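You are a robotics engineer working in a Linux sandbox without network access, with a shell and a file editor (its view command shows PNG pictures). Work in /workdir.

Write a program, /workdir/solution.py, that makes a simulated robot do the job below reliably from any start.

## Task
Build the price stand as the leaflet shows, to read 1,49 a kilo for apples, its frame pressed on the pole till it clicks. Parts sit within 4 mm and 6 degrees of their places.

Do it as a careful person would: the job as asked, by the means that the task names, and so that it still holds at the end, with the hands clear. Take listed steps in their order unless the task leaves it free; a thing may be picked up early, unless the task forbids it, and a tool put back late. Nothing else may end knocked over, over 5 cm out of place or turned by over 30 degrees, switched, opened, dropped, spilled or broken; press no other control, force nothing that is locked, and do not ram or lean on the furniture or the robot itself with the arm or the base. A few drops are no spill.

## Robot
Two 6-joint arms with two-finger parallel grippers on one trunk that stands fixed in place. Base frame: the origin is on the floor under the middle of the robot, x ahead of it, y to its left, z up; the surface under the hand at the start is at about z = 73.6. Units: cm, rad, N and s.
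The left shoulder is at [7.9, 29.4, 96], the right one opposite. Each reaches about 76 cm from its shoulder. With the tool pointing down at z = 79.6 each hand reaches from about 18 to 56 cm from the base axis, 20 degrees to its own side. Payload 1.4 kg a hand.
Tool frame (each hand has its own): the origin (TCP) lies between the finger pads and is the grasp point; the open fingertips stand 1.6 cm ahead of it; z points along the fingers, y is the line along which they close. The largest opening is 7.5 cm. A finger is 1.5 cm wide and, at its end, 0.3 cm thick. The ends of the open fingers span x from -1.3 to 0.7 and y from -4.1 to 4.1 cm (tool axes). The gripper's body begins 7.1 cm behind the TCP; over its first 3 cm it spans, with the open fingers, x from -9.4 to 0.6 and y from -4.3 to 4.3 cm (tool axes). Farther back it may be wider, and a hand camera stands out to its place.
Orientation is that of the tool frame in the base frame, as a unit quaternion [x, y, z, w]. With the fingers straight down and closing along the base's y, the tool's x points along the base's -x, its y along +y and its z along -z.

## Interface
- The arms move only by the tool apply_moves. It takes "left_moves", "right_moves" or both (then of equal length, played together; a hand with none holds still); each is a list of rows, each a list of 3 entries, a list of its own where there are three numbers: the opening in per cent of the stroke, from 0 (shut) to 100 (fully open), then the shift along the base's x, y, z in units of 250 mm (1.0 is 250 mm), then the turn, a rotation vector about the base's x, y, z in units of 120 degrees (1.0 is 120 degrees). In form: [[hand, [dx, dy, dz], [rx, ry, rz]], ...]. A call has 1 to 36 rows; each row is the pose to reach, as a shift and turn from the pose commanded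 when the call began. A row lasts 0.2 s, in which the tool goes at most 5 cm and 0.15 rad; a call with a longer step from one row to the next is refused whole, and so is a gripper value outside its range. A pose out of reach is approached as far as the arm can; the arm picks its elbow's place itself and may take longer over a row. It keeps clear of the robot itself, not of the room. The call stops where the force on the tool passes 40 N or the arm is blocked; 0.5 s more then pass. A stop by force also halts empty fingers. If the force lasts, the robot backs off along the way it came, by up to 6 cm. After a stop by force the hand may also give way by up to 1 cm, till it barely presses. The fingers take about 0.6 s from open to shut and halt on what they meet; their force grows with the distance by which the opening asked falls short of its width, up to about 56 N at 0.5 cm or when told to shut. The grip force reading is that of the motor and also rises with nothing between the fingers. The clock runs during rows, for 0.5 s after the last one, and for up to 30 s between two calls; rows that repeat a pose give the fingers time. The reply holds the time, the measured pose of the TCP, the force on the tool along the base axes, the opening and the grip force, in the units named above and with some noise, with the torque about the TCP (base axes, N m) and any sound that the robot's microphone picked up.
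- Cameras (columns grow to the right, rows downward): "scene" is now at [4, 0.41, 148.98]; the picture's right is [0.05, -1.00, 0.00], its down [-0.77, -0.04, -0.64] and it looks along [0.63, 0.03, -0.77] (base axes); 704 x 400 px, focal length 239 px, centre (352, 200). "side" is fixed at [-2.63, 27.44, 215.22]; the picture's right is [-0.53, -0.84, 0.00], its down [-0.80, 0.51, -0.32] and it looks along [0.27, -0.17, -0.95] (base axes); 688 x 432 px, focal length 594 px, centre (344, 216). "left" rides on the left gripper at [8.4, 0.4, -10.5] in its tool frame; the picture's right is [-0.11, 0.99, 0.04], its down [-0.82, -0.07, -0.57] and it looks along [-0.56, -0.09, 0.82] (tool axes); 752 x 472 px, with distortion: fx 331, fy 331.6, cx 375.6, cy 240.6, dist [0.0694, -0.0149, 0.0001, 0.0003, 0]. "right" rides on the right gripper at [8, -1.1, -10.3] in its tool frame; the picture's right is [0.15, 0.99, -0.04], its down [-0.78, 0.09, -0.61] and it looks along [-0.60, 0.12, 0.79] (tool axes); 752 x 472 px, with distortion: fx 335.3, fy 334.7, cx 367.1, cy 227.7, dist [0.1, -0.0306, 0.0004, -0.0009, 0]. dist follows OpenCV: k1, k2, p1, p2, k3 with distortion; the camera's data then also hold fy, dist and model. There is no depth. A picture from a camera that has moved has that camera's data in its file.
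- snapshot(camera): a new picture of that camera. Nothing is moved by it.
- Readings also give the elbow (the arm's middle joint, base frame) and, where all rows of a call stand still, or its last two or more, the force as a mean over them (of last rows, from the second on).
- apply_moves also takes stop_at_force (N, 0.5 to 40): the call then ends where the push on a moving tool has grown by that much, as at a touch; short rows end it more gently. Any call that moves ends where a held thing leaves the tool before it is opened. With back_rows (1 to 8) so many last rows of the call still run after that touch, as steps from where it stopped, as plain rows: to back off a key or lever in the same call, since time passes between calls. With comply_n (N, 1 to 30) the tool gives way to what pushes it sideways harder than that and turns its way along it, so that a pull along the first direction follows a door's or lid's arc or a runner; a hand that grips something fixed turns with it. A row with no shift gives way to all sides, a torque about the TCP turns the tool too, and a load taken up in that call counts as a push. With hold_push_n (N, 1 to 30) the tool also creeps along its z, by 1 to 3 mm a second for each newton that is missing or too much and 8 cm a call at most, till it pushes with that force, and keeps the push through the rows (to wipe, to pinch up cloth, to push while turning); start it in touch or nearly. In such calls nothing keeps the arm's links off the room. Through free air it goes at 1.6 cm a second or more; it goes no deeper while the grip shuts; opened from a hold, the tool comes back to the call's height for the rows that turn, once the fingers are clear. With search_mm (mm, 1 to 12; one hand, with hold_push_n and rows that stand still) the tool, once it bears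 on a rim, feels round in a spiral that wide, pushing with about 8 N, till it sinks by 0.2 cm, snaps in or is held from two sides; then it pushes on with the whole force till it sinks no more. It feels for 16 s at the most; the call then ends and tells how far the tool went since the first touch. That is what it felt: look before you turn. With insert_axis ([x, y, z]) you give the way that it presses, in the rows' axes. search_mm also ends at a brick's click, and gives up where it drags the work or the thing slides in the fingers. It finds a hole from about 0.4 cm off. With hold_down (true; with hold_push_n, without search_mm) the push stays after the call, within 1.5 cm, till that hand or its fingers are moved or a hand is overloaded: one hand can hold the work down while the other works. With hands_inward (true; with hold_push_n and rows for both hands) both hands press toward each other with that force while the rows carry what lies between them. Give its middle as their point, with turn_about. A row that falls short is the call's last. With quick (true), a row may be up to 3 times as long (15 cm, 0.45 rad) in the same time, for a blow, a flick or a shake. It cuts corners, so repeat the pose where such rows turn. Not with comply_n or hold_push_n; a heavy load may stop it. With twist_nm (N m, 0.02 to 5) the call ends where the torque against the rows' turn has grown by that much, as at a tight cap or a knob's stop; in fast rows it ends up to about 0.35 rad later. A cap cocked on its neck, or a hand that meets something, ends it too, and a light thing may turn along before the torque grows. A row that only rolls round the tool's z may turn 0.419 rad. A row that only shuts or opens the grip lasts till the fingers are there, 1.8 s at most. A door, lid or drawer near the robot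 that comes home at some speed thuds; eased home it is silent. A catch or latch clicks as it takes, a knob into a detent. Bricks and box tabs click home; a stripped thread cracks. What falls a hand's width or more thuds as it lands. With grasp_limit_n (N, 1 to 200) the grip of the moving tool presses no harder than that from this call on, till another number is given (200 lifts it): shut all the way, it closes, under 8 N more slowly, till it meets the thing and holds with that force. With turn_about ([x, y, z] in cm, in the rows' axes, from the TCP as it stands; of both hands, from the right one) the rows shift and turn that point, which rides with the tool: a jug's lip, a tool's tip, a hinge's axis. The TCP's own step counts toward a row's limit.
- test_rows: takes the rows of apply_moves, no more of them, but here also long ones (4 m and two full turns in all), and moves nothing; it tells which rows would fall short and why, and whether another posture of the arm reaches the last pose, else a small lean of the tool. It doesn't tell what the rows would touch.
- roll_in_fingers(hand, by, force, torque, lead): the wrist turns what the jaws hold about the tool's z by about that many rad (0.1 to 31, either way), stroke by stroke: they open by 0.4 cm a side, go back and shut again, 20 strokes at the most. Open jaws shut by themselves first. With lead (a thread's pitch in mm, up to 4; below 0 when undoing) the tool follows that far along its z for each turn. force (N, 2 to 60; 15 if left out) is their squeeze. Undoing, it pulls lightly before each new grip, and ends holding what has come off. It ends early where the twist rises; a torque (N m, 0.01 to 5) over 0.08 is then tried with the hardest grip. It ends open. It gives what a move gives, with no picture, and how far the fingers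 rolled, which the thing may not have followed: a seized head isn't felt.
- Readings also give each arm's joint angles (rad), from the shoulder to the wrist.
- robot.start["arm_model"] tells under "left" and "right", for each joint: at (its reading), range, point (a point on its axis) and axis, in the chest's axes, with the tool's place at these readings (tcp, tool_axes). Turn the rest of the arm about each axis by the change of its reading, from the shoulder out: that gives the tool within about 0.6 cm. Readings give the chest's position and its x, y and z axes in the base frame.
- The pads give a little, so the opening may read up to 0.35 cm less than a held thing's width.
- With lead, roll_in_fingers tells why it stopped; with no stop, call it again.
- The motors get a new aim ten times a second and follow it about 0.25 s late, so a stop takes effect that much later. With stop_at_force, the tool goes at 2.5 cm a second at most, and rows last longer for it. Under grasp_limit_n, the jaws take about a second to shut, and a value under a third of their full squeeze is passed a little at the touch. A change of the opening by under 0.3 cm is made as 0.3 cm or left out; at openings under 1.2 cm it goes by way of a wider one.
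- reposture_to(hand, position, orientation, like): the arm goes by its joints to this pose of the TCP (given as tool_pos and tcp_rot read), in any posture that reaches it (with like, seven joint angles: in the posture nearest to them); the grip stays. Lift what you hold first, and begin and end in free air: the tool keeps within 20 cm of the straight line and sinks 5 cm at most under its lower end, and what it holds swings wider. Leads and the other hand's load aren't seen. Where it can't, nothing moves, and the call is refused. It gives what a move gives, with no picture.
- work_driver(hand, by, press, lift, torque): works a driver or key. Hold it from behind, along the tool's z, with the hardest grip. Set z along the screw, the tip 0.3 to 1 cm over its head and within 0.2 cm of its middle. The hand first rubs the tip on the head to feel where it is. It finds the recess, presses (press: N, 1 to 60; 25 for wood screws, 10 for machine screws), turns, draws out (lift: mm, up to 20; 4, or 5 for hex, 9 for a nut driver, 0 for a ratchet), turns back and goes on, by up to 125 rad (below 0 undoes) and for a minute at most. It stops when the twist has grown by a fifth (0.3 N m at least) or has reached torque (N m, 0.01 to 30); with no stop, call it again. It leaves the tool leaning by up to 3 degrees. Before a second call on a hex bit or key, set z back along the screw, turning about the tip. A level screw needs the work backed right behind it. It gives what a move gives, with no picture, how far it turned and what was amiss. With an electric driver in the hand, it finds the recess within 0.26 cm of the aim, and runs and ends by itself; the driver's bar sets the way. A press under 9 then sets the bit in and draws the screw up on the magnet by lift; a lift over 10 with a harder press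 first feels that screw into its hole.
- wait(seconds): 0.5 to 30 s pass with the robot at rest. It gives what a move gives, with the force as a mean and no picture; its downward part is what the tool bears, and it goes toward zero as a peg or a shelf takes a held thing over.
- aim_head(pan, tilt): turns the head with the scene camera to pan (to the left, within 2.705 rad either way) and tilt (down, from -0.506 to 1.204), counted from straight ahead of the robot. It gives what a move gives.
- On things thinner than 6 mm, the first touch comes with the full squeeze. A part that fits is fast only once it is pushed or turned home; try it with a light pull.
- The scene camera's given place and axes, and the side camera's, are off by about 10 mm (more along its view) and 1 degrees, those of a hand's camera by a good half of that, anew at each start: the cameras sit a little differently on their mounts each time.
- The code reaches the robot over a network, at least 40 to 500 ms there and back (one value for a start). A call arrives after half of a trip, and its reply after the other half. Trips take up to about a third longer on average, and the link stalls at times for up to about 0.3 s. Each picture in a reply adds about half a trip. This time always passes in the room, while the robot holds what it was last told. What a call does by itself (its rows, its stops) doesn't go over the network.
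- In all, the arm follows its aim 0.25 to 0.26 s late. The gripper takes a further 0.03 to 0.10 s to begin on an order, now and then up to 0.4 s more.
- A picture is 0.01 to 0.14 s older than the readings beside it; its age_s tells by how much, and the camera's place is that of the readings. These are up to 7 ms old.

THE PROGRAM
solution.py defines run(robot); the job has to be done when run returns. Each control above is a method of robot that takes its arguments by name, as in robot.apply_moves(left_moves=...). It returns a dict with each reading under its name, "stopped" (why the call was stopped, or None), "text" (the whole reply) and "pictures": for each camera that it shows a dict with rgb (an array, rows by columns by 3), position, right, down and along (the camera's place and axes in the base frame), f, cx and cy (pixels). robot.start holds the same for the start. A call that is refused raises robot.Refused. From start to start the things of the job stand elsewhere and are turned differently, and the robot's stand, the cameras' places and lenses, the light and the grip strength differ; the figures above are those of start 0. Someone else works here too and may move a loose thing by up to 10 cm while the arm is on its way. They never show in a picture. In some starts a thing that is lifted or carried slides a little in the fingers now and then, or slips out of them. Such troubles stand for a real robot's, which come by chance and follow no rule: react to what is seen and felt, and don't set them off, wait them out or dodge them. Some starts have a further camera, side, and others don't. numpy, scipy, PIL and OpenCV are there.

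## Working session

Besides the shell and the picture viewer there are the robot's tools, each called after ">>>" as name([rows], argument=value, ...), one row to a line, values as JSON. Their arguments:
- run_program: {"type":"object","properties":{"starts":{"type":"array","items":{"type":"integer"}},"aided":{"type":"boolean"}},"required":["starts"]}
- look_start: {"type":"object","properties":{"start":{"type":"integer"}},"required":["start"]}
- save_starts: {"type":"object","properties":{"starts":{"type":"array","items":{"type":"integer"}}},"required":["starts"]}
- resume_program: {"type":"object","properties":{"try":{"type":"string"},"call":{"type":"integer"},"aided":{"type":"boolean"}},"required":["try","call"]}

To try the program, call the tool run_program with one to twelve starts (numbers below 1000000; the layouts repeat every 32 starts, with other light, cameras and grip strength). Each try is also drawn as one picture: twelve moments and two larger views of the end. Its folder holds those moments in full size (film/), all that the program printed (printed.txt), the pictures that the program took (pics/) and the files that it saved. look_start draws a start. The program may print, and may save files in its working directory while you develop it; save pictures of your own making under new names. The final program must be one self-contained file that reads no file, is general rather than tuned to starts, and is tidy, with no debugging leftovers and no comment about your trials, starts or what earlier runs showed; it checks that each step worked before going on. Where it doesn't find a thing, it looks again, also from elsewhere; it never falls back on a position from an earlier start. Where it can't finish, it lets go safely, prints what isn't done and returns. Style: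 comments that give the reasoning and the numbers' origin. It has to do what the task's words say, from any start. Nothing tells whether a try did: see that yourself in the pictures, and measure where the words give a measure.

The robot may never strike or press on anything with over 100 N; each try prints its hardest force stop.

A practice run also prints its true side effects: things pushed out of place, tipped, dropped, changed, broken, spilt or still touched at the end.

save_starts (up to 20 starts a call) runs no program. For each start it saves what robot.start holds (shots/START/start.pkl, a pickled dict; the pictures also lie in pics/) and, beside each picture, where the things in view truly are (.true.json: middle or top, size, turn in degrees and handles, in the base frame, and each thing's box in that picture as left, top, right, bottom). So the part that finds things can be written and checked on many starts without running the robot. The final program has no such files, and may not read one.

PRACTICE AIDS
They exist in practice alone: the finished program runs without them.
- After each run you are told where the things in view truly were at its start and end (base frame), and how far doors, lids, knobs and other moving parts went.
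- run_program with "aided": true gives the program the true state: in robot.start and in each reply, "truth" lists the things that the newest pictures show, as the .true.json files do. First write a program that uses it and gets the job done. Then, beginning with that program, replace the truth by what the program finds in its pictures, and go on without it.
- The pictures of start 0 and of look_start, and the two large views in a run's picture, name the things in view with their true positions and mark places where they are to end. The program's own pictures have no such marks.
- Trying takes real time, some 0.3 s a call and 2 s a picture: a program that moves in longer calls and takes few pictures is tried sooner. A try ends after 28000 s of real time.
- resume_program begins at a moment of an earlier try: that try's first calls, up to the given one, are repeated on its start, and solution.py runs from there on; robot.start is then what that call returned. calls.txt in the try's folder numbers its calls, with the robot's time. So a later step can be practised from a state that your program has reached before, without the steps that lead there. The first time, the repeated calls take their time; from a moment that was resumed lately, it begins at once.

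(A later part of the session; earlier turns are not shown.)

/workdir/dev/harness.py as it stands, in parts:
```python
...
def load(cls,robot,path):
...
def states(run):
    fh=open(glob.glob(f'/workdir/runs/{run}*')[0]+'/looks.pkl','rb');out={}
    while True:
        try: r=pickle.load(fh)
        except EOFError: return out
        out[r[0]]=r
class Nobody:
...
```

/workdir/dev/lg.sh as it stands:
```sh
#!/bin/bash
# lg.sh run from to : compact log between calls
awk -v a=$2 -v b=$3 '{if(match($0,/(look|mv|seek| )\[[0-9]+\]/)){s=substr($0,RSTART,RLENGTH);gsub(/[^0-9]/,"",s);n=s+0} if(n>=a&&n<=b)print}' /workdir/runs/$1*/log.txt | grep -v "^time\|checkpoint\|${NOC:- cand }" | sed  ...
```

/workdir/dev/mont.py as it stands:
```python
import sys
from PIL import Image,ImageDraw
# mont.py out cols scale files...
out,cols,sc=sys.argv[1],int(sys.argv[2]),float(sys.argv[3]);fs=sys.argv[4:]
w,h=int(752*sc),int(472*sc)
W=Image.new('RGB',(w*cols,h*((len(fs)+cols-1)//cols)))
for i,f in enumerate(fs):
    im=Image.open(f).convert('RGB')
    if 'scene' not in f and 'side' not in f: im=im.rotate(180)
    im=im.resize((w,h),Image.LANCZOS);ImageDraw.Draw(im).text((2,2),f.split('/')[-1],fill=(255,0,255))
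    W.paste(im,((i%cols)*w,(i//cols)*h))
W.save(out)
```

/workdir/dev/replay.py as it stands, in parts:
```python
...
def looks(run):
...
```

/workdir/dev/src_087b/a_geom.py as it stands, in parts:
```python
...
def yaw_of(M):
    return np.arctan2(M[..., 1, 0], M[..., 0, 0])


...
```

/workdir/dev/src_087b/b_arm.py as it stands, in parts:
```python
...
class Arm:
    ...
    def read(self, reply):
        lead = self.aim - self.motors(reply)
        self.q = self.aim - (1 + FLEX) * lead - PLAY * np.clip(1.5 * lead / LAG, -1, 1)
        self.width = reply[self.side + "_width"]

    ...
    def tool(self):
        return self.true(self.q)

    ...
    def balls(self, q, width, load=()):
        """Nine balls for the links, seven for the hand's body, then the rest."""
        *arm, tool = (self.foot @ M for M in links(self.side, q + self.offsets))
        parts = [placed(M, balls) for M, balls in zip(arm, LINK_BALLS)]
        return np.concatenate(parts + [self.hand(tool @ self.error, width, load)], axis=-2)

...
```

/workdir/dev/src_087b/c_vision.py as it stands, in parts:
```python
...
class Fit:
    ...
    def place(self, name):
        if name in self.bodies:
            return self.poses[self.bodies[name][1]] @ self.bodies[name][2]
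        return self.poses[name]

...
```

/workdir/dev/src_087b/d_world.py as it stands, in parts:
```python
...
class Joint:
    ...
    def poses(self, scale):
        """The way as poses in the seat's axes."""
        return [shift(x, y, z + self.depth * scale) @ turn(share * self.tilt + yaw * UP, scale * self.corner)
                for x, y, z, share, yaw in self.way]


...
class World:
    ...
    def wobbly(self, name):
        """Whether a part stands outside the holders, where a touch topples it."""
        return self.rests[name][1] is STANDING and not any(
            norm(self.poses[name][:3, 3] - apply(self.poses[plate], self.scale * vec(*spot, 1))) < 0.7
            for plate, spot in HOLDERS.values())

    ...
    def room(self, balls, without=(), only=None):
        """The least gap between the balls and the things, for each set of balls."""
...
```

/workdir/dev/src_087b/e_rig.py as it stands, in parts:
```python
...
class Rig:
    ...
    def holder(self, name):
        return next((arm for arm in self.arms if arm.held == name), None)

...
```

```bash
cd /workdir; python3 - <<'E'
exec(open('/workdir/dev/replay.py').read())
L=looks('088_start875');pic=list(L.values())[0][-1]
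os.system('python3 dev/mont.py pics/m.png 3 0.75 '+' '.join(pic[n] for n in (10,253,258,260,262,274,359,362)))
E
dev/lg.sh 088_start875 208 232 150; dev/lg.sh 085_start843 198 215 150
```

```text
 mv[208] r trace 0.7 miss [0.0 0.0 0.2] F [2.6, 2.2, 0.7]
 mv[209] r grip 0.0 miss [-0.0 0.0 -0.0] F [0.7, 1.3, -0.4] w0.29
 mv[211] r grip 0.0 miss [0. -0. -0.] F [0.2, 0.7, 0.0] w1.50
 mv[213] r trace 5.0 miss [0.0 0.0 0.1] F [-0.1, -0.3, -1.8]
 look[215] r+l S[0.6] foot:0.99/0.8 pole:0.00/0.6 frame:0.74/0.6 one:0.96/0.7 four:0.83/0.5 dr[0.0 0.1 -0.0 0.2 0.0 0.1] dl[0. -0.0 0.0 -0.0 -0.0 -0.0
height 0.02
===== tile nine
 mv[216] l travel 38.1 miss [0.2 0.3 0.0] F [0.9, 1.4, -0.9]
 mv[217] r travel 26.2 miss [0.0 0.0 -0.0] F [0.8, 0.2, 1.6]
 look[218] r S[0.7] rack:0.7 kilo:0.6 seven:0.7 nine:0.9 six:0.9 dr[0. -0.0 0.3 -0.5 0.2 -0.0] d_tile nine[-0.0 0.2 0. 1.9 -0.1 0.4]
 mv[219] r trace 2.5 miss [-0.0 0.0 -0.0] F [-0.1, 1.0, 1.1]
 look[220] r S[0.7] rack:0.7 kilo:0.7 seven:0.7 nine:0.9 six:0.8 dr[-0.0 -0.0 0.0 0.0 -0.1 -0.0] d_tile nine[-0.0 0.1 -0. 0.2 -0.0 -0.3]
 mv[221] r trace 3.4 miss [-0. -0.0 0.0] F [-1.1, 1.3, 0.8]
 look[222] r S[0.7] rack:0.7 kilo:0.7 seven:0.8 nine:0.8 six:0.7 dr[0. -0.0 -0.0 0.0 -0.0 0.0] d_tile nine[0.0 0.0 -0. 0.2 -0.0 0.2]
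 mv[223] r grip 0.0 miss [0.1 0.0 -0.0] F [-1.3, 0.0, 2.0] w0.29
 mv[225] r trace 4.0 miss [0.0 -0.0 0.0] F [0.6, 0.2, -2.1]
 look[226] r S[0.7] nine:0.9 rack:0.7 kilo:0.1 seven:0.8 six:0.3 dr[-0.0 0.0 -0.1 -0.0 -0.1 -0.0] d_tile nine[0.0 0.0 0.1 -0.0 -0.4 -0.0]
 mv[227] r travel 23.6 miss [-0.0 0.0 -0.0] F [3.2, 2.1, 0.8]
 mv[228] l travel 40.5 miss [0.0 -0.0 -0.0] F [0.4, 0.3, 1.2]
 look[230] r+l S[0.7] foot:0.89/0.9 pole:0.66/0.0 frame:0.72/0.7 one:0.88/0.0 four:0.64/0.9 nine:0.78/0.8 dr[0.3 -0.0 0.1 -0.2 0.1 0.2] dl[-0.0 -0.1 -
off [0.3 -0.3 6.7 1.9 -10.6 -2.8]
 mv[231] r trace 2.2 miss [-0.1 0.1 -0.0] F [1.4, 3.8, 1.4]
 mv[198] r grip 0.0 miss [0.0 -0.0 -0.0] F [-0.9, -1.3, 0.0] w0.31
 mv[200] r grip 0.0 miss [0.0 -0. -0.] F [-0.6, 0.2, -0.8] w1.49
 mv[202] r trace 5.0 miss [-0.1 -0. 0.] F [-0.1, -0.2, -1.7]
 look[204] r+l S[0.7] foot:0.98/0.8 pole:0.00/0.7 frame:0.71/0.7 one:0.83/0.7 four:0.95/0.5 dr[0.0 0.1 -0.1 0.0 0.0 -0.2] dl[-0.0 -0.0 0.0 0.0 0.0 -0.
height 0.02
===== tile nine
 mv[205] l travel 38.9 miss [0.0 0.1 -0.1] F [0.2, 1.2, -1.4]
 mv[206] r travel 25.3 miss [-0.1 -0.0 0.0] F [0.1, 0.8, 1.6]
 look[207] r S[0.6] rack:0.7 kilo:0.3 seven:0.8 nine:0.8 six:0.5 dr[0.0 -0.0 0.2 -0.1 0.1 0.4] d_tile nine[-0.1 0.2 0. -3.7 -0.3 1.8]
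 mv[208] r trace 2.7 miss [-0.0 0.0 -0.1] F [-0.8, 0.0, 1.6]
 look[209] r S[0.6] rack:0.6 kilo:0.1 seven:0.7 nine:0.8 six:0.6 dr[0.0 -0. 0.1 -0.0 -0.0 -0.0] d_tile nine[-0.0 0.0 0. 0.1 -0.0 -0.1]
 mv[210] r trace 3.3 miss [-0.1 -0.0 0.0] F [-1.1, 0.8, 0.8]
 look[211] r S[0.59, 0.6] rack:0.6 kilo:0.1 seven:0.7 nine:0.8 six:0.5 dr[-0. -0.0 -0.0 0.0 0.0 0.0] d_tile nine[-0.0 0.1 -0. 0.3 -0.0 -0.1]
 mv[212] r settle 0.2 miss [-0.1 -0.0 -0.0] F [-1.7, -0.3, 1.4] w3.01
 mv[213] r settle 0.1 miss [0.0 -0.0 -0.0] F [0.3, -0.3, 0.2] w3.01
 mv[214] r grip 0.0 miss [0.0 0.0 0.0] F [-0.7, -0.3, 1.8] w0.31
```

View /workdir/pics/m.png

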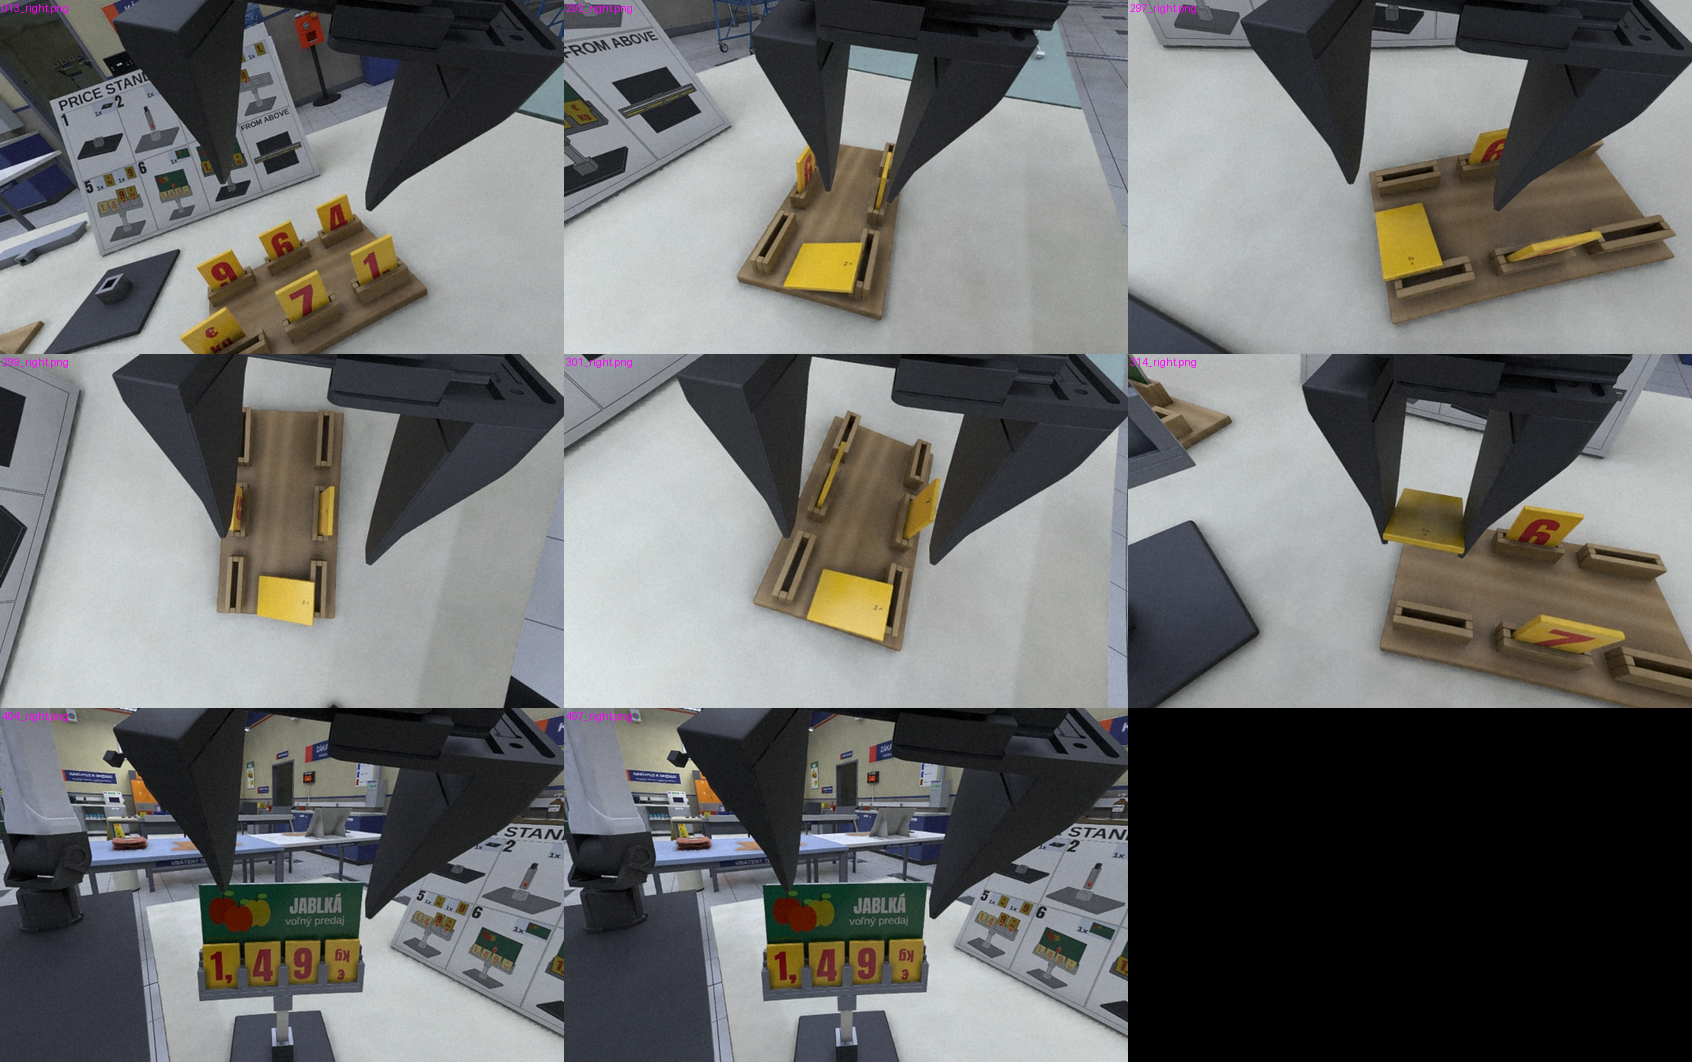

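```bash
cd /workdir; export OMP_NUM_THREADS=1; for d in runs/0[5-8]*; do n=${d##*start}; if [ -f $d/log.txt ] && { [ $((n%32)) = 11 ] || grep -q "^Trouble with the tile" $d/log.txt; }; then echo "L$((n%32)) ${d#runs/} $(grep '^Trouble with the tile' $d/log.txt | cut -c23-60 | tr '\n' ';' | cut -c1-110) FIG $(sed -n '/===== foot/,/===== check/p' $d/log.txt | grep '^ figure' | awk '{printf "%s ",$NF}' | cut -c1-60) END $(sed -n '/===== check/,$p' $d/log.txt | grep '^ figure' | awk '{printf "%s ",$NF}')"; fi; done; echo; for d in runs/0[6-8]*; do [ -f $d/log.txt ] && sed -n '/===== check/,$p' $d/log.txt | grep '^ figure' | awk '{print $3,$NF}'; done | sort | uniq -c
cat > /tmp/a.py <<'E'
exec(open('/workdir/dev/replay.py').read())
S=states('088_start875')
for n in S:
    if n>255:
        g=load(Job,Nobody(),S[n][1]);M=g.place('tile kilo');print(n,M[:3,3],'z',M[:3,2],'y',M[:3,1],g.holder('tile kilo') and g.holder('tile kilo').side)
        if n>310:break
E
python3 /tmp/a.py
```

```text
L11 066_start523  FIG  END one four nine kilo apples 
L17 066_start529 one: the right arm was stopped (out of;one: the right arm was stopped (out of;one: the right arm was stopped ( FIG one one  END one four nine kilo apples 
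L23 066_start535 kilo: the tile kilo didn't come up as ; FIG kilo  END one four nine kilo apples 
L11 071_start587  FIG  END 
L1 072_start609 four: the right arm was stopped (stopp; FIG back back  END one four nine kilo apples 
L6 072_start614 one: the tile one didn't come up as it; FIG one  END one four nine kilo apples 
L11 072_start619  FIG  END one four nine kilo apples 
L30 074_start670 four: the right arm was stopped (stopp; FIG four  END one four nine kilo apples 
L0 076_start672 four: the tile four can't be seen wher; FIG four  END one four nine kilo apples 
L6 076_start678 four: the fingers didn't close on the ; FIG four  END one four nine kilo apples 
L11 076_start683  FIG  END one four nine kilo apples 
L11 078_start715  FIG  END one four nine kilo apples 
L11 085_start843 kilo: the tile kilo can't be seen wher; FIG None back back  END one four nine kilo apples 
L27 086_start827 one: the right arm was stopped (out of; FIG  END one four nine kilo apples 
L11 088_start875 kilo: the tile kilo can't be seen wher; FIG None None back None  END one four nine None apples 

    121 four four
      1 kilo None
    120 kilo kilo
    121 nine nine
    121 one one
    121 right apples
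257 [ 38.07 -17.25  75.47] z [ 0.96  0.29 -0.01] y [-0.01 -0.01 -1.  ] None
259 [ 43.31 -15.53  75.32] z [-0.91 -0.2   0.35] y [0.34 0.07 0.94] None
261 [ 43.22 -15.44  75.05] z [-0.9  -0.21  0.37] y [0.36 0.09 0.93] None
263 [ 38.24 -16.66  77.34] z [ 0.91  0.2  -0.37] y [0.36 0.06 0.93] None
265 [ 38.32 -16.64  77.29] z [ 0.91  0.2  -0.36] y [0.35 0.07 0.93] None
267 [ 38.46 -16.56  77.29] z [ 0.91  0.21 -0.36] y [0.35 0.08 0.93] None
273 [ 38.62 -16.39  83.89] z [ 0.91  0.21 -0.35] y [0.34 0.08 0.94] right
275 [ 26.06 -10.49  94.05] z [0.15 0.92 0.36] y [-0.08 -0.35  0.93] right
278 [ 26.08 -10.41  94.03] z [0.15 0.92 0.36] y [-0.08 -0.35  0.93] right
281 [ 26.03 -10.56  94.17] z [0.15 0.92 0.36] y [-0.08 -0.35  0.93] right
284 [ 25.98 -10.64  94.22] z [0.15 0.92 0.36] y [-0.08 -0.35  0.93] right
295 [ 25.98 -10.67  94.21] z [0.15 0.92 0.36] y [-0.08 -0.35  0.93] left
300 [36.77 -2.99 91.83] z [-0.23  0.05  0.97] y [0.45 0.89 0.06] left
303 [36.64 -2.95 89.23] z [-0.22  0.06  0.97] y [0.45 0.89 0.05] left
308 [36.07 -2.19 86.01] z [-0.02  0.    1.  ] y [0.41 0.91 0.  ] left
316 [36.22 -2.36 84.66] z [-0.02  0.01  1.  ] y [ 0.41  0.91 -0.  ] None
```

```bash
cd /workdir; cat runs/081_start811/printed.txt; grep -E "look.*rack.*kilo|look.*kilo.*rack" runs/085_start843/log.txt | sed -E 's/ d[rl]\[.*//' | head -14; echo; grep -E "look.*rack.*kilo|look.*kilo.*rack" runs/088_start875/log.txt | sed -E 's/ d[rl]\[.*//' | head -13; cat > /tmp/a.py <<'E'
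exec(open('/workdir/dev/replay.py').read())
for r in ('085_start843','088_start875','078_start715','076_start683'):
  S=states(r);print(r);last=None
  for n in S:
    if 'rack' in S[n][3] and 'tile kilo' in S[n][3] and S[n][4]!=['tile kilo']:
        g=load(Job,Nobody(),S[n][1]);w=g.world;a=getattr(g,S[n][2][0]);b=a.balls(a.q,a.width)
        gaps=np.array([w.room(x[None],only=['tile kilo']) for x in b])
        print(n,S[n][4],'z',a.tool[:3,2].round(1),'x',a.tool[:3,0].round(1),'gap %.1f ball %d'%(gaps.min(),gaps.argmin()),'rack',w.poses['rack'][:3,3],'%.1f'%np.degrees(yaw_of(w.poses['rack'])),w.wobbly('tile kilo'))
E
python3 /tmp/a.py
```

```text
The price stand is built.
 look[136] r doubt[1.0] 3.5s S[0.76] rack:0.72 kilo:0.00 seven:0.95 one:0.88 nine:0.00 six:0.71 four:0.76
 look[138] r doubt[0.37] 2.0s S[0.7] rack:0.68 kilo:0.00 seven:0.96 one:0.75 nine:0.00 six:0.66 four:0.76
 look[143] r doubt[0.35] 2.0s S[0.69] rack:0.70 kilo:0.00 seven:0.97 one:0.73 nine:0.00 six:0.72 four:0.84
 look[148] r doubt[0.42] 3.6s S[0.69] one:0.90 rack:0.79 kilo:0.00 seven:0.39 nine:0.00 six:0.41 four:0.39
 look[174] r doubt[1.0] 2.4s S[0.66] rack:0.75 kilo:0.00 seven:0.00 nine:0.00 six:0.64 four:0.68
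 look[176] r doubt[0.47] 1.6s S[0.67] rack:0.69 kilo:0.00 seven:0.52 nine:0.00 six:0.32 four:0.78
 look[178] r doubt[0.37] 1.6s S[0.69] rack:0.67 kilo:0.00 seven:0.85 nine:0.00 six:0.71 four:0.75
 look[183] r doubt[0.37] 1.8s S[0.75] four:0.87 rack:0.73 kilo:0.00 seven:0.00 nine:0.00 six:0.75
 look[207] r doubt[1.0] 2.4s S[0.68] rack:0.71 kilo:0.38 seven:0.80 nine:0.89 six:0.52
 look[209] r doubt[0.41] 1.7s S[0.65] rack:0.69 kilo:0.14 seven:0.77 nine:0.86 six:0.66
 look[211] r doubt[0.34] 2.6s S[0.59, 0.6] rack:0.65 kilo:0.15 seven:0.73 nine:0.81 six:0.53
 look[217] r doubt[0.37] 2.5s S[0.74] nine:0.88 rack:0.81 kilo:0.26 seven:0.79 six:0.12
 look[241] r doubt[1.0] 4.6s S[0.45, 0.45] rack:0.73 kilo:0.30 seven:0.25 six:0.18
 look[251] r doubt[1.0] 2.5s S[0.69] rack:0.70 kilo:0.91 seven:0.75 six:0.29

 look[148] r doubt[1.0] 2.1s S[0.76] rack:0.70 kilo:0.00 seven:0.62 one:0.92 nine:0.00 six:0.89 four:0.73
 look[150] r doubt[0.34] 1.7s S[0.78] rack:0.73 kilo:0.00 seven:0.84 one:0.94 nine:0.00 six:0.88 four:0.72
 look[152] r doubt[0.35] 1.6s S[0.77] rack:0.70 kilo:0.00 seven:0.98 one:0.89 nine:0.00 six:0.94 four:0.77
 look[159] r doubt[0.37] 2.0s S[0.76] one:0.85 rack:0.78 kilo:0.00 seven:0.93 nine:0.00 six:0.85 four:0.74
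 look[182] r doubt[1.0] 2.1s S[0.79] rack:0.73 kilo:0.00 seven:0.57 nine:0.00 six:0.97 four:0.95
 look[184] r doubt[0.34] 1.6s S[0.79] rack:0.73 kilo:0.00 seven:0.89 nine:0.00 six:0.98 four:0.94
 look[186] r doubt[0.36] 1.6s S[0.77] rack:0.70 kilo:0.00 seven:0.93 nine:0.00 six:0.98 four:0.96
 look[193] r doubt[0.38] 2.0s S[0.76] four:0.84 rack:0.75 kilo:0.00 seven:0.37 nine:0.00 six:0.86
 look[218] r doubt[1.0] 2.1s S[0.74] rack:0.70 kilo:0.67 seven:0.77 nine:0.97 six:0.91
 look[220] r doubt[0.33] 1.9s S[0.77] rack:0.74 kilo:0.72 seven:0.76 nine:0.92 six:0.88
 look[222] r doubt[0.35] 1.6s S[0.75] rack:0.74 kilo:0.72 seven:0.81 nine:0.87 six:0.73
 look[226] r doubt[0.37] 2.0s S[0.72] nine:0.91 rack:0.78 kilo:0.16 seven:0.83 six:0.36
 look[253] r doubt[1.0] 3.3s S[0.43, 0.42] rack:0.77 kilo:0.32 seven:0.94 six:0.83
085_start843
135 ['tile one'] z [ 0.1 -0.2 -1. ] x [-0.2  1.  -0.2] gap 9.0 ball 0 rack [ 42.73 -24.54  74.14] -79.3 True
137 ['tile one'] z [ 0.1 -0.2 -1. ] x [-0.2  1.  -0.2] gap 9.0 ball 0 rack [ 42.82 -24.55  74.14] -78.8 True
142 ['tile one'] z [ 0.1 -0.2 -1. ] x [-0.2  1.  -0.2] gap 7.5 ball 14 rack [ 42.92 -24.58  74.14] -78.9 True
147 ['tile one'] z [ 0.1 -0.2 -1. ] x [-0.2  1.  -0.2] gap 9.0 ball 0 rack [ 42.99 -24.58  74.14] -78.8 True
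173 ['tile four'] z [ 0.1 -0.2 -1. ] x [-0.2  1.  -0.2] gap 9.0 ball 0 rack [ 43.11 -24.55  74.14] -78.1 True
175 ['tile four'] z [-0.  -0.2 -1. ] x [-0.2  1.  -0.2] gap 9.0 ball 0 rack [ 43.11 -24.53  74.14] -77.9 True
177 ['tile four'] z [-0.1 -0.2 -1. ] x [-0.2  1.  -0.2] gap 9.0 ball 0 rack [ 43.11 -24.53  74.14] -78.0 True
182 ['tile four'] z [-0.1 -0.2 -1. ] x [-0.2  1.  -0.2] gap 9.0 ball 0 rack [ 43.15 -24.56  74.14] -78.0 True
206 ['tile nine'] z [ 0.1 -0.2 -1. ] x [-0.2  1.  -0.2] gap 6.0 ball 41 rack [ 43.08 -24.62  74.13] -78.0 True
208 ['tile nine'] z [ 0.  -0.2 -1. ] x [-0.2  1.  -0.2] gap 5.5 ball 41 rack [ 43.09 -24.62  74.14] -77.9 True
210 ['tile nine'] z [ 0.  -0.2 -1. ] x [-0.2  1.  -0.2] gap 4.7 ball 48 rack [ 43.1  -24.58  74.14] -77.9 True
216 ['tile nine'] z [ 0.  -0.2 -1. ] x [-0.2  1.  -0.2] gap 6.9 ball 41 rack [ 43.17 -24.56  74.14] -78.0 True
088_start875
147 ['tile one'] z [ 0.1  0.  -1. ] x [-0.2  1.  -0. ] gap 9.0 ball 0 rack [ 43.35 -23.82  74.3 ] -77.3 True
149 ['tile one'] z [ 0.  0. -1.] x [-0.2  1.   0. ] gap 9.0 ball 0 rack [ 43.36 -23.86  74.33] -77.4 True
151 ['tile one'] z [ 0.  0. -1.] x [-0.2  1.   0. ] gap 9.0 ball 0 rack [ 43.34 -23.9   74.32] -77.2 True
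158 ['tile one'] z [ 0.  0. -1.] x [-0.2  1.   0. ] gap 9.0 ball 0 rack [ 43.42 -23.93  74.32] -77.3 True
181 ['tile four'] z [ 0.1 -0.2 -1. ] x [-0.2  1.  -0.2] gap 9.0 ball 0 rack [ 43.37 -23.93  74.32] -77.4 True
183 ['tile four'] z [ 0.1 -0.2 -1. ] x [-0.2  1.  -0.2] gap 9.0 ball 0 rack [ 43.37 -23.94  74.33] -77.5 True
185 ['tile four'] z [ 0.1 -0.2 -1. ] x [-0.2  1.  -0.2] gap 9.0 ball 0 rack [ 43.42 -23.96  74.32] -77.4 True
192 ['tile four'] z [ 0.1 -0.2 -1. ] x [-0.2  1.  -0.2] gap 9.0 ball 0 rack [ 43.54 -23.93  74.33] -77.4 True
217 ['tile nine'] z [ 0.  -0.2 -1. ] x [-0.2  1.  -0.2] gap 6.6 ball 41 rack [ 43.5  -23.97  74.32] -77.1 True
219 ['tile nine'] z [ 0.1 -0.2 -1. ] x [-0.2  1.  -0.2] gap 4.9 ball 42 rack [ 43.5  -23.94  74.33] -77.1 True
221 ['tile nine'] z [ 0.1 -0.2 -1. ] x [-0.2  1.  -0.2] gap 4.3 ball 49 rack [ 43.55 -23.84  74.33] -77.4 True
225 ['tile nine'] z [ 0.1 -0.2 -1. ] x [-0.2  1.  -0.2] gap 6.5 ball 42 rack [ 43.6  -23.89  74.32] -77.3 True
078_start715
136 ['tile one'] z [ 0.1 -0.2 -1. ] x [-0.2  1.  -0.2] gap 9.0 ball 0 rack [ 42.72 -24.25  74.35] -78.8 True
138 ['tile one'] z [ 0.1 -0.2 -1. ] x [-0.2  1.  -0.2] gap 9.0 ball 0 rack [ 42.84 -24.28  74.35] -78.4 True
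140 ['tile one'] z [ 0.1 -0.2 -1. ] x [-0.2  1.  -0.2] gap 7.5 ball 14 rack [ 42.96 -24.29  74.36] -78.6 True
144 ['tile one'] z [ 0.1 -0.2 -1. ] x [-0.2  1.  -0.2] gap 9.0 ball 0 rack [ 43.05 -24.29  74.35] -78.5 True
169 ['tile four'] z [ 0.1 -0.1 -1. ] x [-0.2  1.  -0.2] gap 9.0 ball 0 rack [ 43.02 -24.34  74.35] -78.4 True
171 ['tile four'] z [ 0.1 -0.1 -1. ] x [-0.2  1.  -0.2] gap 9.0 ball 0 rack [ 43.05 -24.32  74.35] -78.3 True
173 ['tile four'] z [ 0.1 -0.1 -1. ] x [-0.2  1.  -0.2] gap 8.5 ball 14 rack [ 43.1  -24.31  74.35] -78.2 True
178 ['tile four'] z [ 0.2 -0.1 -1. ] x [-0.2  1.  -0.2] gap 9.0 ball 0 rack [ 43.3  -24.26  74.36] -78.1 True
206 ['tile nine'] z [ 0.1 -0.2 -1. ] x [-0.1  1.  -0.2] gap 6.2 ball 42 rack [ 43.27 -24.31  74.35] -78.0 True
208 ['tile nine'] z [ 0.1 -0.2 -1. ] x [-0.1  1.  -0.2] gap 4.7 ball 42 rack [ 43.25 -24.26  74.35] -77.8 True
210 ['tile nine'] z [ 0.1 -0.2 -1. ] x [-0.2  1.  -0.2] gap 4.0 ball 49 rack [ 43.27 -24.24  74.35] -77.9 True
215 ['tile nine'] z [ 0.1 -0.1 -1. ] x [-0.2  1.  -0.2] gap 6.4 ball 42 rack [ 43.36 -24.2   74.35] -78.0 True
076_start683
146 ['tile one'] z [ 0.1 -0.2 -1. ] x [-0.2  1.  -0.2] gap 9.0 ball 0 rack [ 43.22 -24.14  74.14] -78.1 True
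148 ['tile one'] z [ 0.1 -0.2 -1. ] x [-0.2  1.  -0.2] gap 9.0 ball 0 rack [ 43.24 -24.16  74.14] -77.9 True
151 ['tile one'] z [ 0.1 -0.2 -1. ] x [-0.2  1.  -0.2] gap 7.5 ball 14 rack [ 43.36 -24.12  74.14] -78.0 True
157 ['tile one'] z [ 0.1 -0.2 -1. ] x [-0.2  1.  -0.2] gap 9.0 ball 0 rack [ 43.45 -24.16  74.14] -78.0 True
185 ['tile four'] z [ 0.1 -0.2 -1. ] x [-0.2  1.  -0.2] gap 9.0 ball 0 rack [ 43.41 -24.17  74.14] -77.7 True
187 ['tile four'] z [ 0.1 -0.2 -1. ] x [-0.2  1.  -0.2] gap 9.0 ball 0 rack [ 43.37 -24.16  74.14] -77.7 True
189 ['tile four'] z [ 0.1 -0.2 -1. ] x [-0.2  1.  -0.2] gap 9.0 ball 0 rack [ 43.4  -24.17  74.14] -77.5 True
196 ['tile four'] z [ 0.1 -0.2 -1. ] x [-0.2  1.  -0.2] gap 9.0 ball 0 rack [ 43.52 -24.2   74.14] -77.8 True
222 ['tile nine'] z [ 0.1 -0.2 -1. ] x [-0.2  1.  -0.2] gap 6.2 ball 41 rack [ 43.45 -24.18  74.14] -77.5 True
224 ['tile nine'] z [ 0.1 -0.2 -1. ] x [-0.2  1.  -0.2] gap 5.1 ball 42 rack [ 43.44 -24.17  74.14] -77.5 True
226 ['tile nine'] z [ 0.1 -0.2 -1. ] x [-0.2  1.  -0.2] gap 4.2 ball 49 rack [ 43.49 -24.16  74.14] -77.6 True
232 ['tile nine'] z [ 0.1 -0.1 -1. ] x [-0.2  1.  -0.2] gap 6.2 ball 42 rack [ 43.53 -24.11  74.14] -77.7 True
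```

```bash
cd /workdir && ls && wc -l src/*.py && diff -rq src dev/src_087b; grep -n "def figure" -A70 src/f_survey.py
```

```text
__pycache__
dev
pics
runs
shots
solution.py
src
start0
tab.py
tab2.py
   131 src/a_geom.py
   330 src/b_arm.py
   379 src/c_vision.py
   266 src/d_world.py
   299 src/e_rig.py
   368 src/f_survey.py
   397 src/g_hands.py
   323 src/h_job.py
  2493 total
Files src/g_hands.py and dev/src_087b/g_hands.py differ
225:    def figure(self, views, v, name):
226-        """Reads a tile or the card and turns its pose the right way round. Gives
227-        the figure, "apples" or "back", or None where the view is too poor."""
228-        world, view, camera = self.world, views[v], self.scene([], views).poses[v]
229-        masks = {"any": 1, **tints(view, camera, world.table)}
230-        squarely = unit(world.middle(name) - camera[:3, 3]) @ world.poses[name][:3, 1]
231-        M = world.poses[name] @ rz(np.pi * (squarely < 0))
232-        ways = [M] + [M @ turn([0, np.pi, 0], world.shape(name).middle)] * int(lying(M))     # lying, it has no up
233-
234-        def on_face(way, x, z):
235-            return apply(way, np.stack(np.atleast_2d(x, 0 * x - 0.2, z), axis=-1) * world.scale)
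236-
237-        def sample(tint, way, x, z):
238-            return view.sample(masks[tint] * view.free, view.project(apply(inv(camera), on_face(way, x, z))))
239-
240-        if abs(squarely) < 0.25:
241-            return None
242-        if name == "card":
243-            # The front is green between the apples and the words, the back white.
244-            strip = grid(np.arange(-8, 8.5), np.arange(7, 12.1, 0.5))
245-            shows = np.mean(sample("any", M, *strip) * ~world.hidden(camera[:3, 3], on_face(M, *strip)[0], [name]))
246-            green = sample("green", M, *strip).mean() / max(shows, 0.4)
247-            label = "apples" if green > 0.3 else "back" if green < 0.1 and shows > 0.4 else None
248-        else:
249-            z, x = grid(5.15 - 0.3 * np.arange(12), 0.25 * np.arange(-4.5, 5))
250-            dx, dz = grid(*[np.linspace(-0.3, 0.3, 7)] * 2)
251-            reds = [sample("red", way, x + dx[:, None], z + dz[:, None]) for way in ways]
252-            # Print varies by over 0.15, and the right figure correlates by over 0.8.
253-            # A back only has a small dark mark near its top.
254-            if np.median(reds[0].std(1)) < 0.08:
255-                least, spot = 0, grid(np.arange(-1, 1, 0.1), np.arange(3.6, 5.2, 0.1))
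256-                readings = [(np.ptp(sample("light", way, *spot)), "back", k) for k, way in enumerate(ways)]
257-            else:
258-                # A nine that has fallen is not to be taken for the six.
259-                least, readings = 0.72, [(np.corrcoef(cells, red)[0, 1:].max(), label, k) for k, red in enumerate(reds)
260-                                         for label, cells in FIGURES.items() if (label, name) != ("six", "tile nine") or not lying(M)]
261-            (second, _, _), (best, label, k) = sorted([(-1, "", 0)] + readings)[-2:]
262-            plain = np.mean([sample(tint, M, x, z) for tint in ("yellow", "wood")]) > 0.72     # a gleam pales it
263-            if best < max(least, second + 0.1) or not (plain or best > 0.85 and label != "back"):
264-                return None
265-            M = ways[k]
266-        world.poses[name] = M @ rz(np.pi * (label == "back"))
267-        return label
268-
269-    def read_tiles(self, views, v):
270-        """Names the tiles after their figures. One that is turned away is looked
271-        at from behind, unless it is the only one left."""
272-        world = self.world
273-        labels = {name: None for name in world.poses if kind_of(name) == "tile"}
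274-        for attempt in range(6):
275-            for name in labels:
276-                if labels[name] not in FIGURES:
277-                    labels[name] = self.figure(views, v, name) or labels[name]
278-            twice = {label for label in FIGURES if list(labels.values()).count(label) > 1}
279-            labels = {name: None if label in twice else label for name, label in labels.items()}
280-            unread = sorted((name for name in labels if labels[name] not in FIGURES), key=lambda n: world.middle(n)[0])
281-            left = set(FIGURES) - set(labels.values())
282-            if len(left) == len(unread) == 1 and labels[unread[0]]:
283-                labels[unread.pop()] = left.pop()
284-            if not unread or not any("tile " + label in JOINTS for label in left):
285-                break
286-            name = unread[attempt % len(unread)]
287-            views, v = self.close_up(name, world.middle(name) + 2 * UP, world.poses[name][:3, :3] @ [self.rng.normal(0, 0.2), -1, 0.6])
288-            self.seek(views, v, name, 3)
289-        for name, label in labels.items():
290-            if label in FIGURES:
291-                world.poses["tile " + label], world.rests["tile " + label] = world.poses.pop(name), world.rests.pop(name)
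292-        for name in set(JOINTS) - set(world.poses) - {"frame"}:
293-            raise Trouble(f"the {name} can't be told from the others")
294-
295-    def find(self, name, spot):
```

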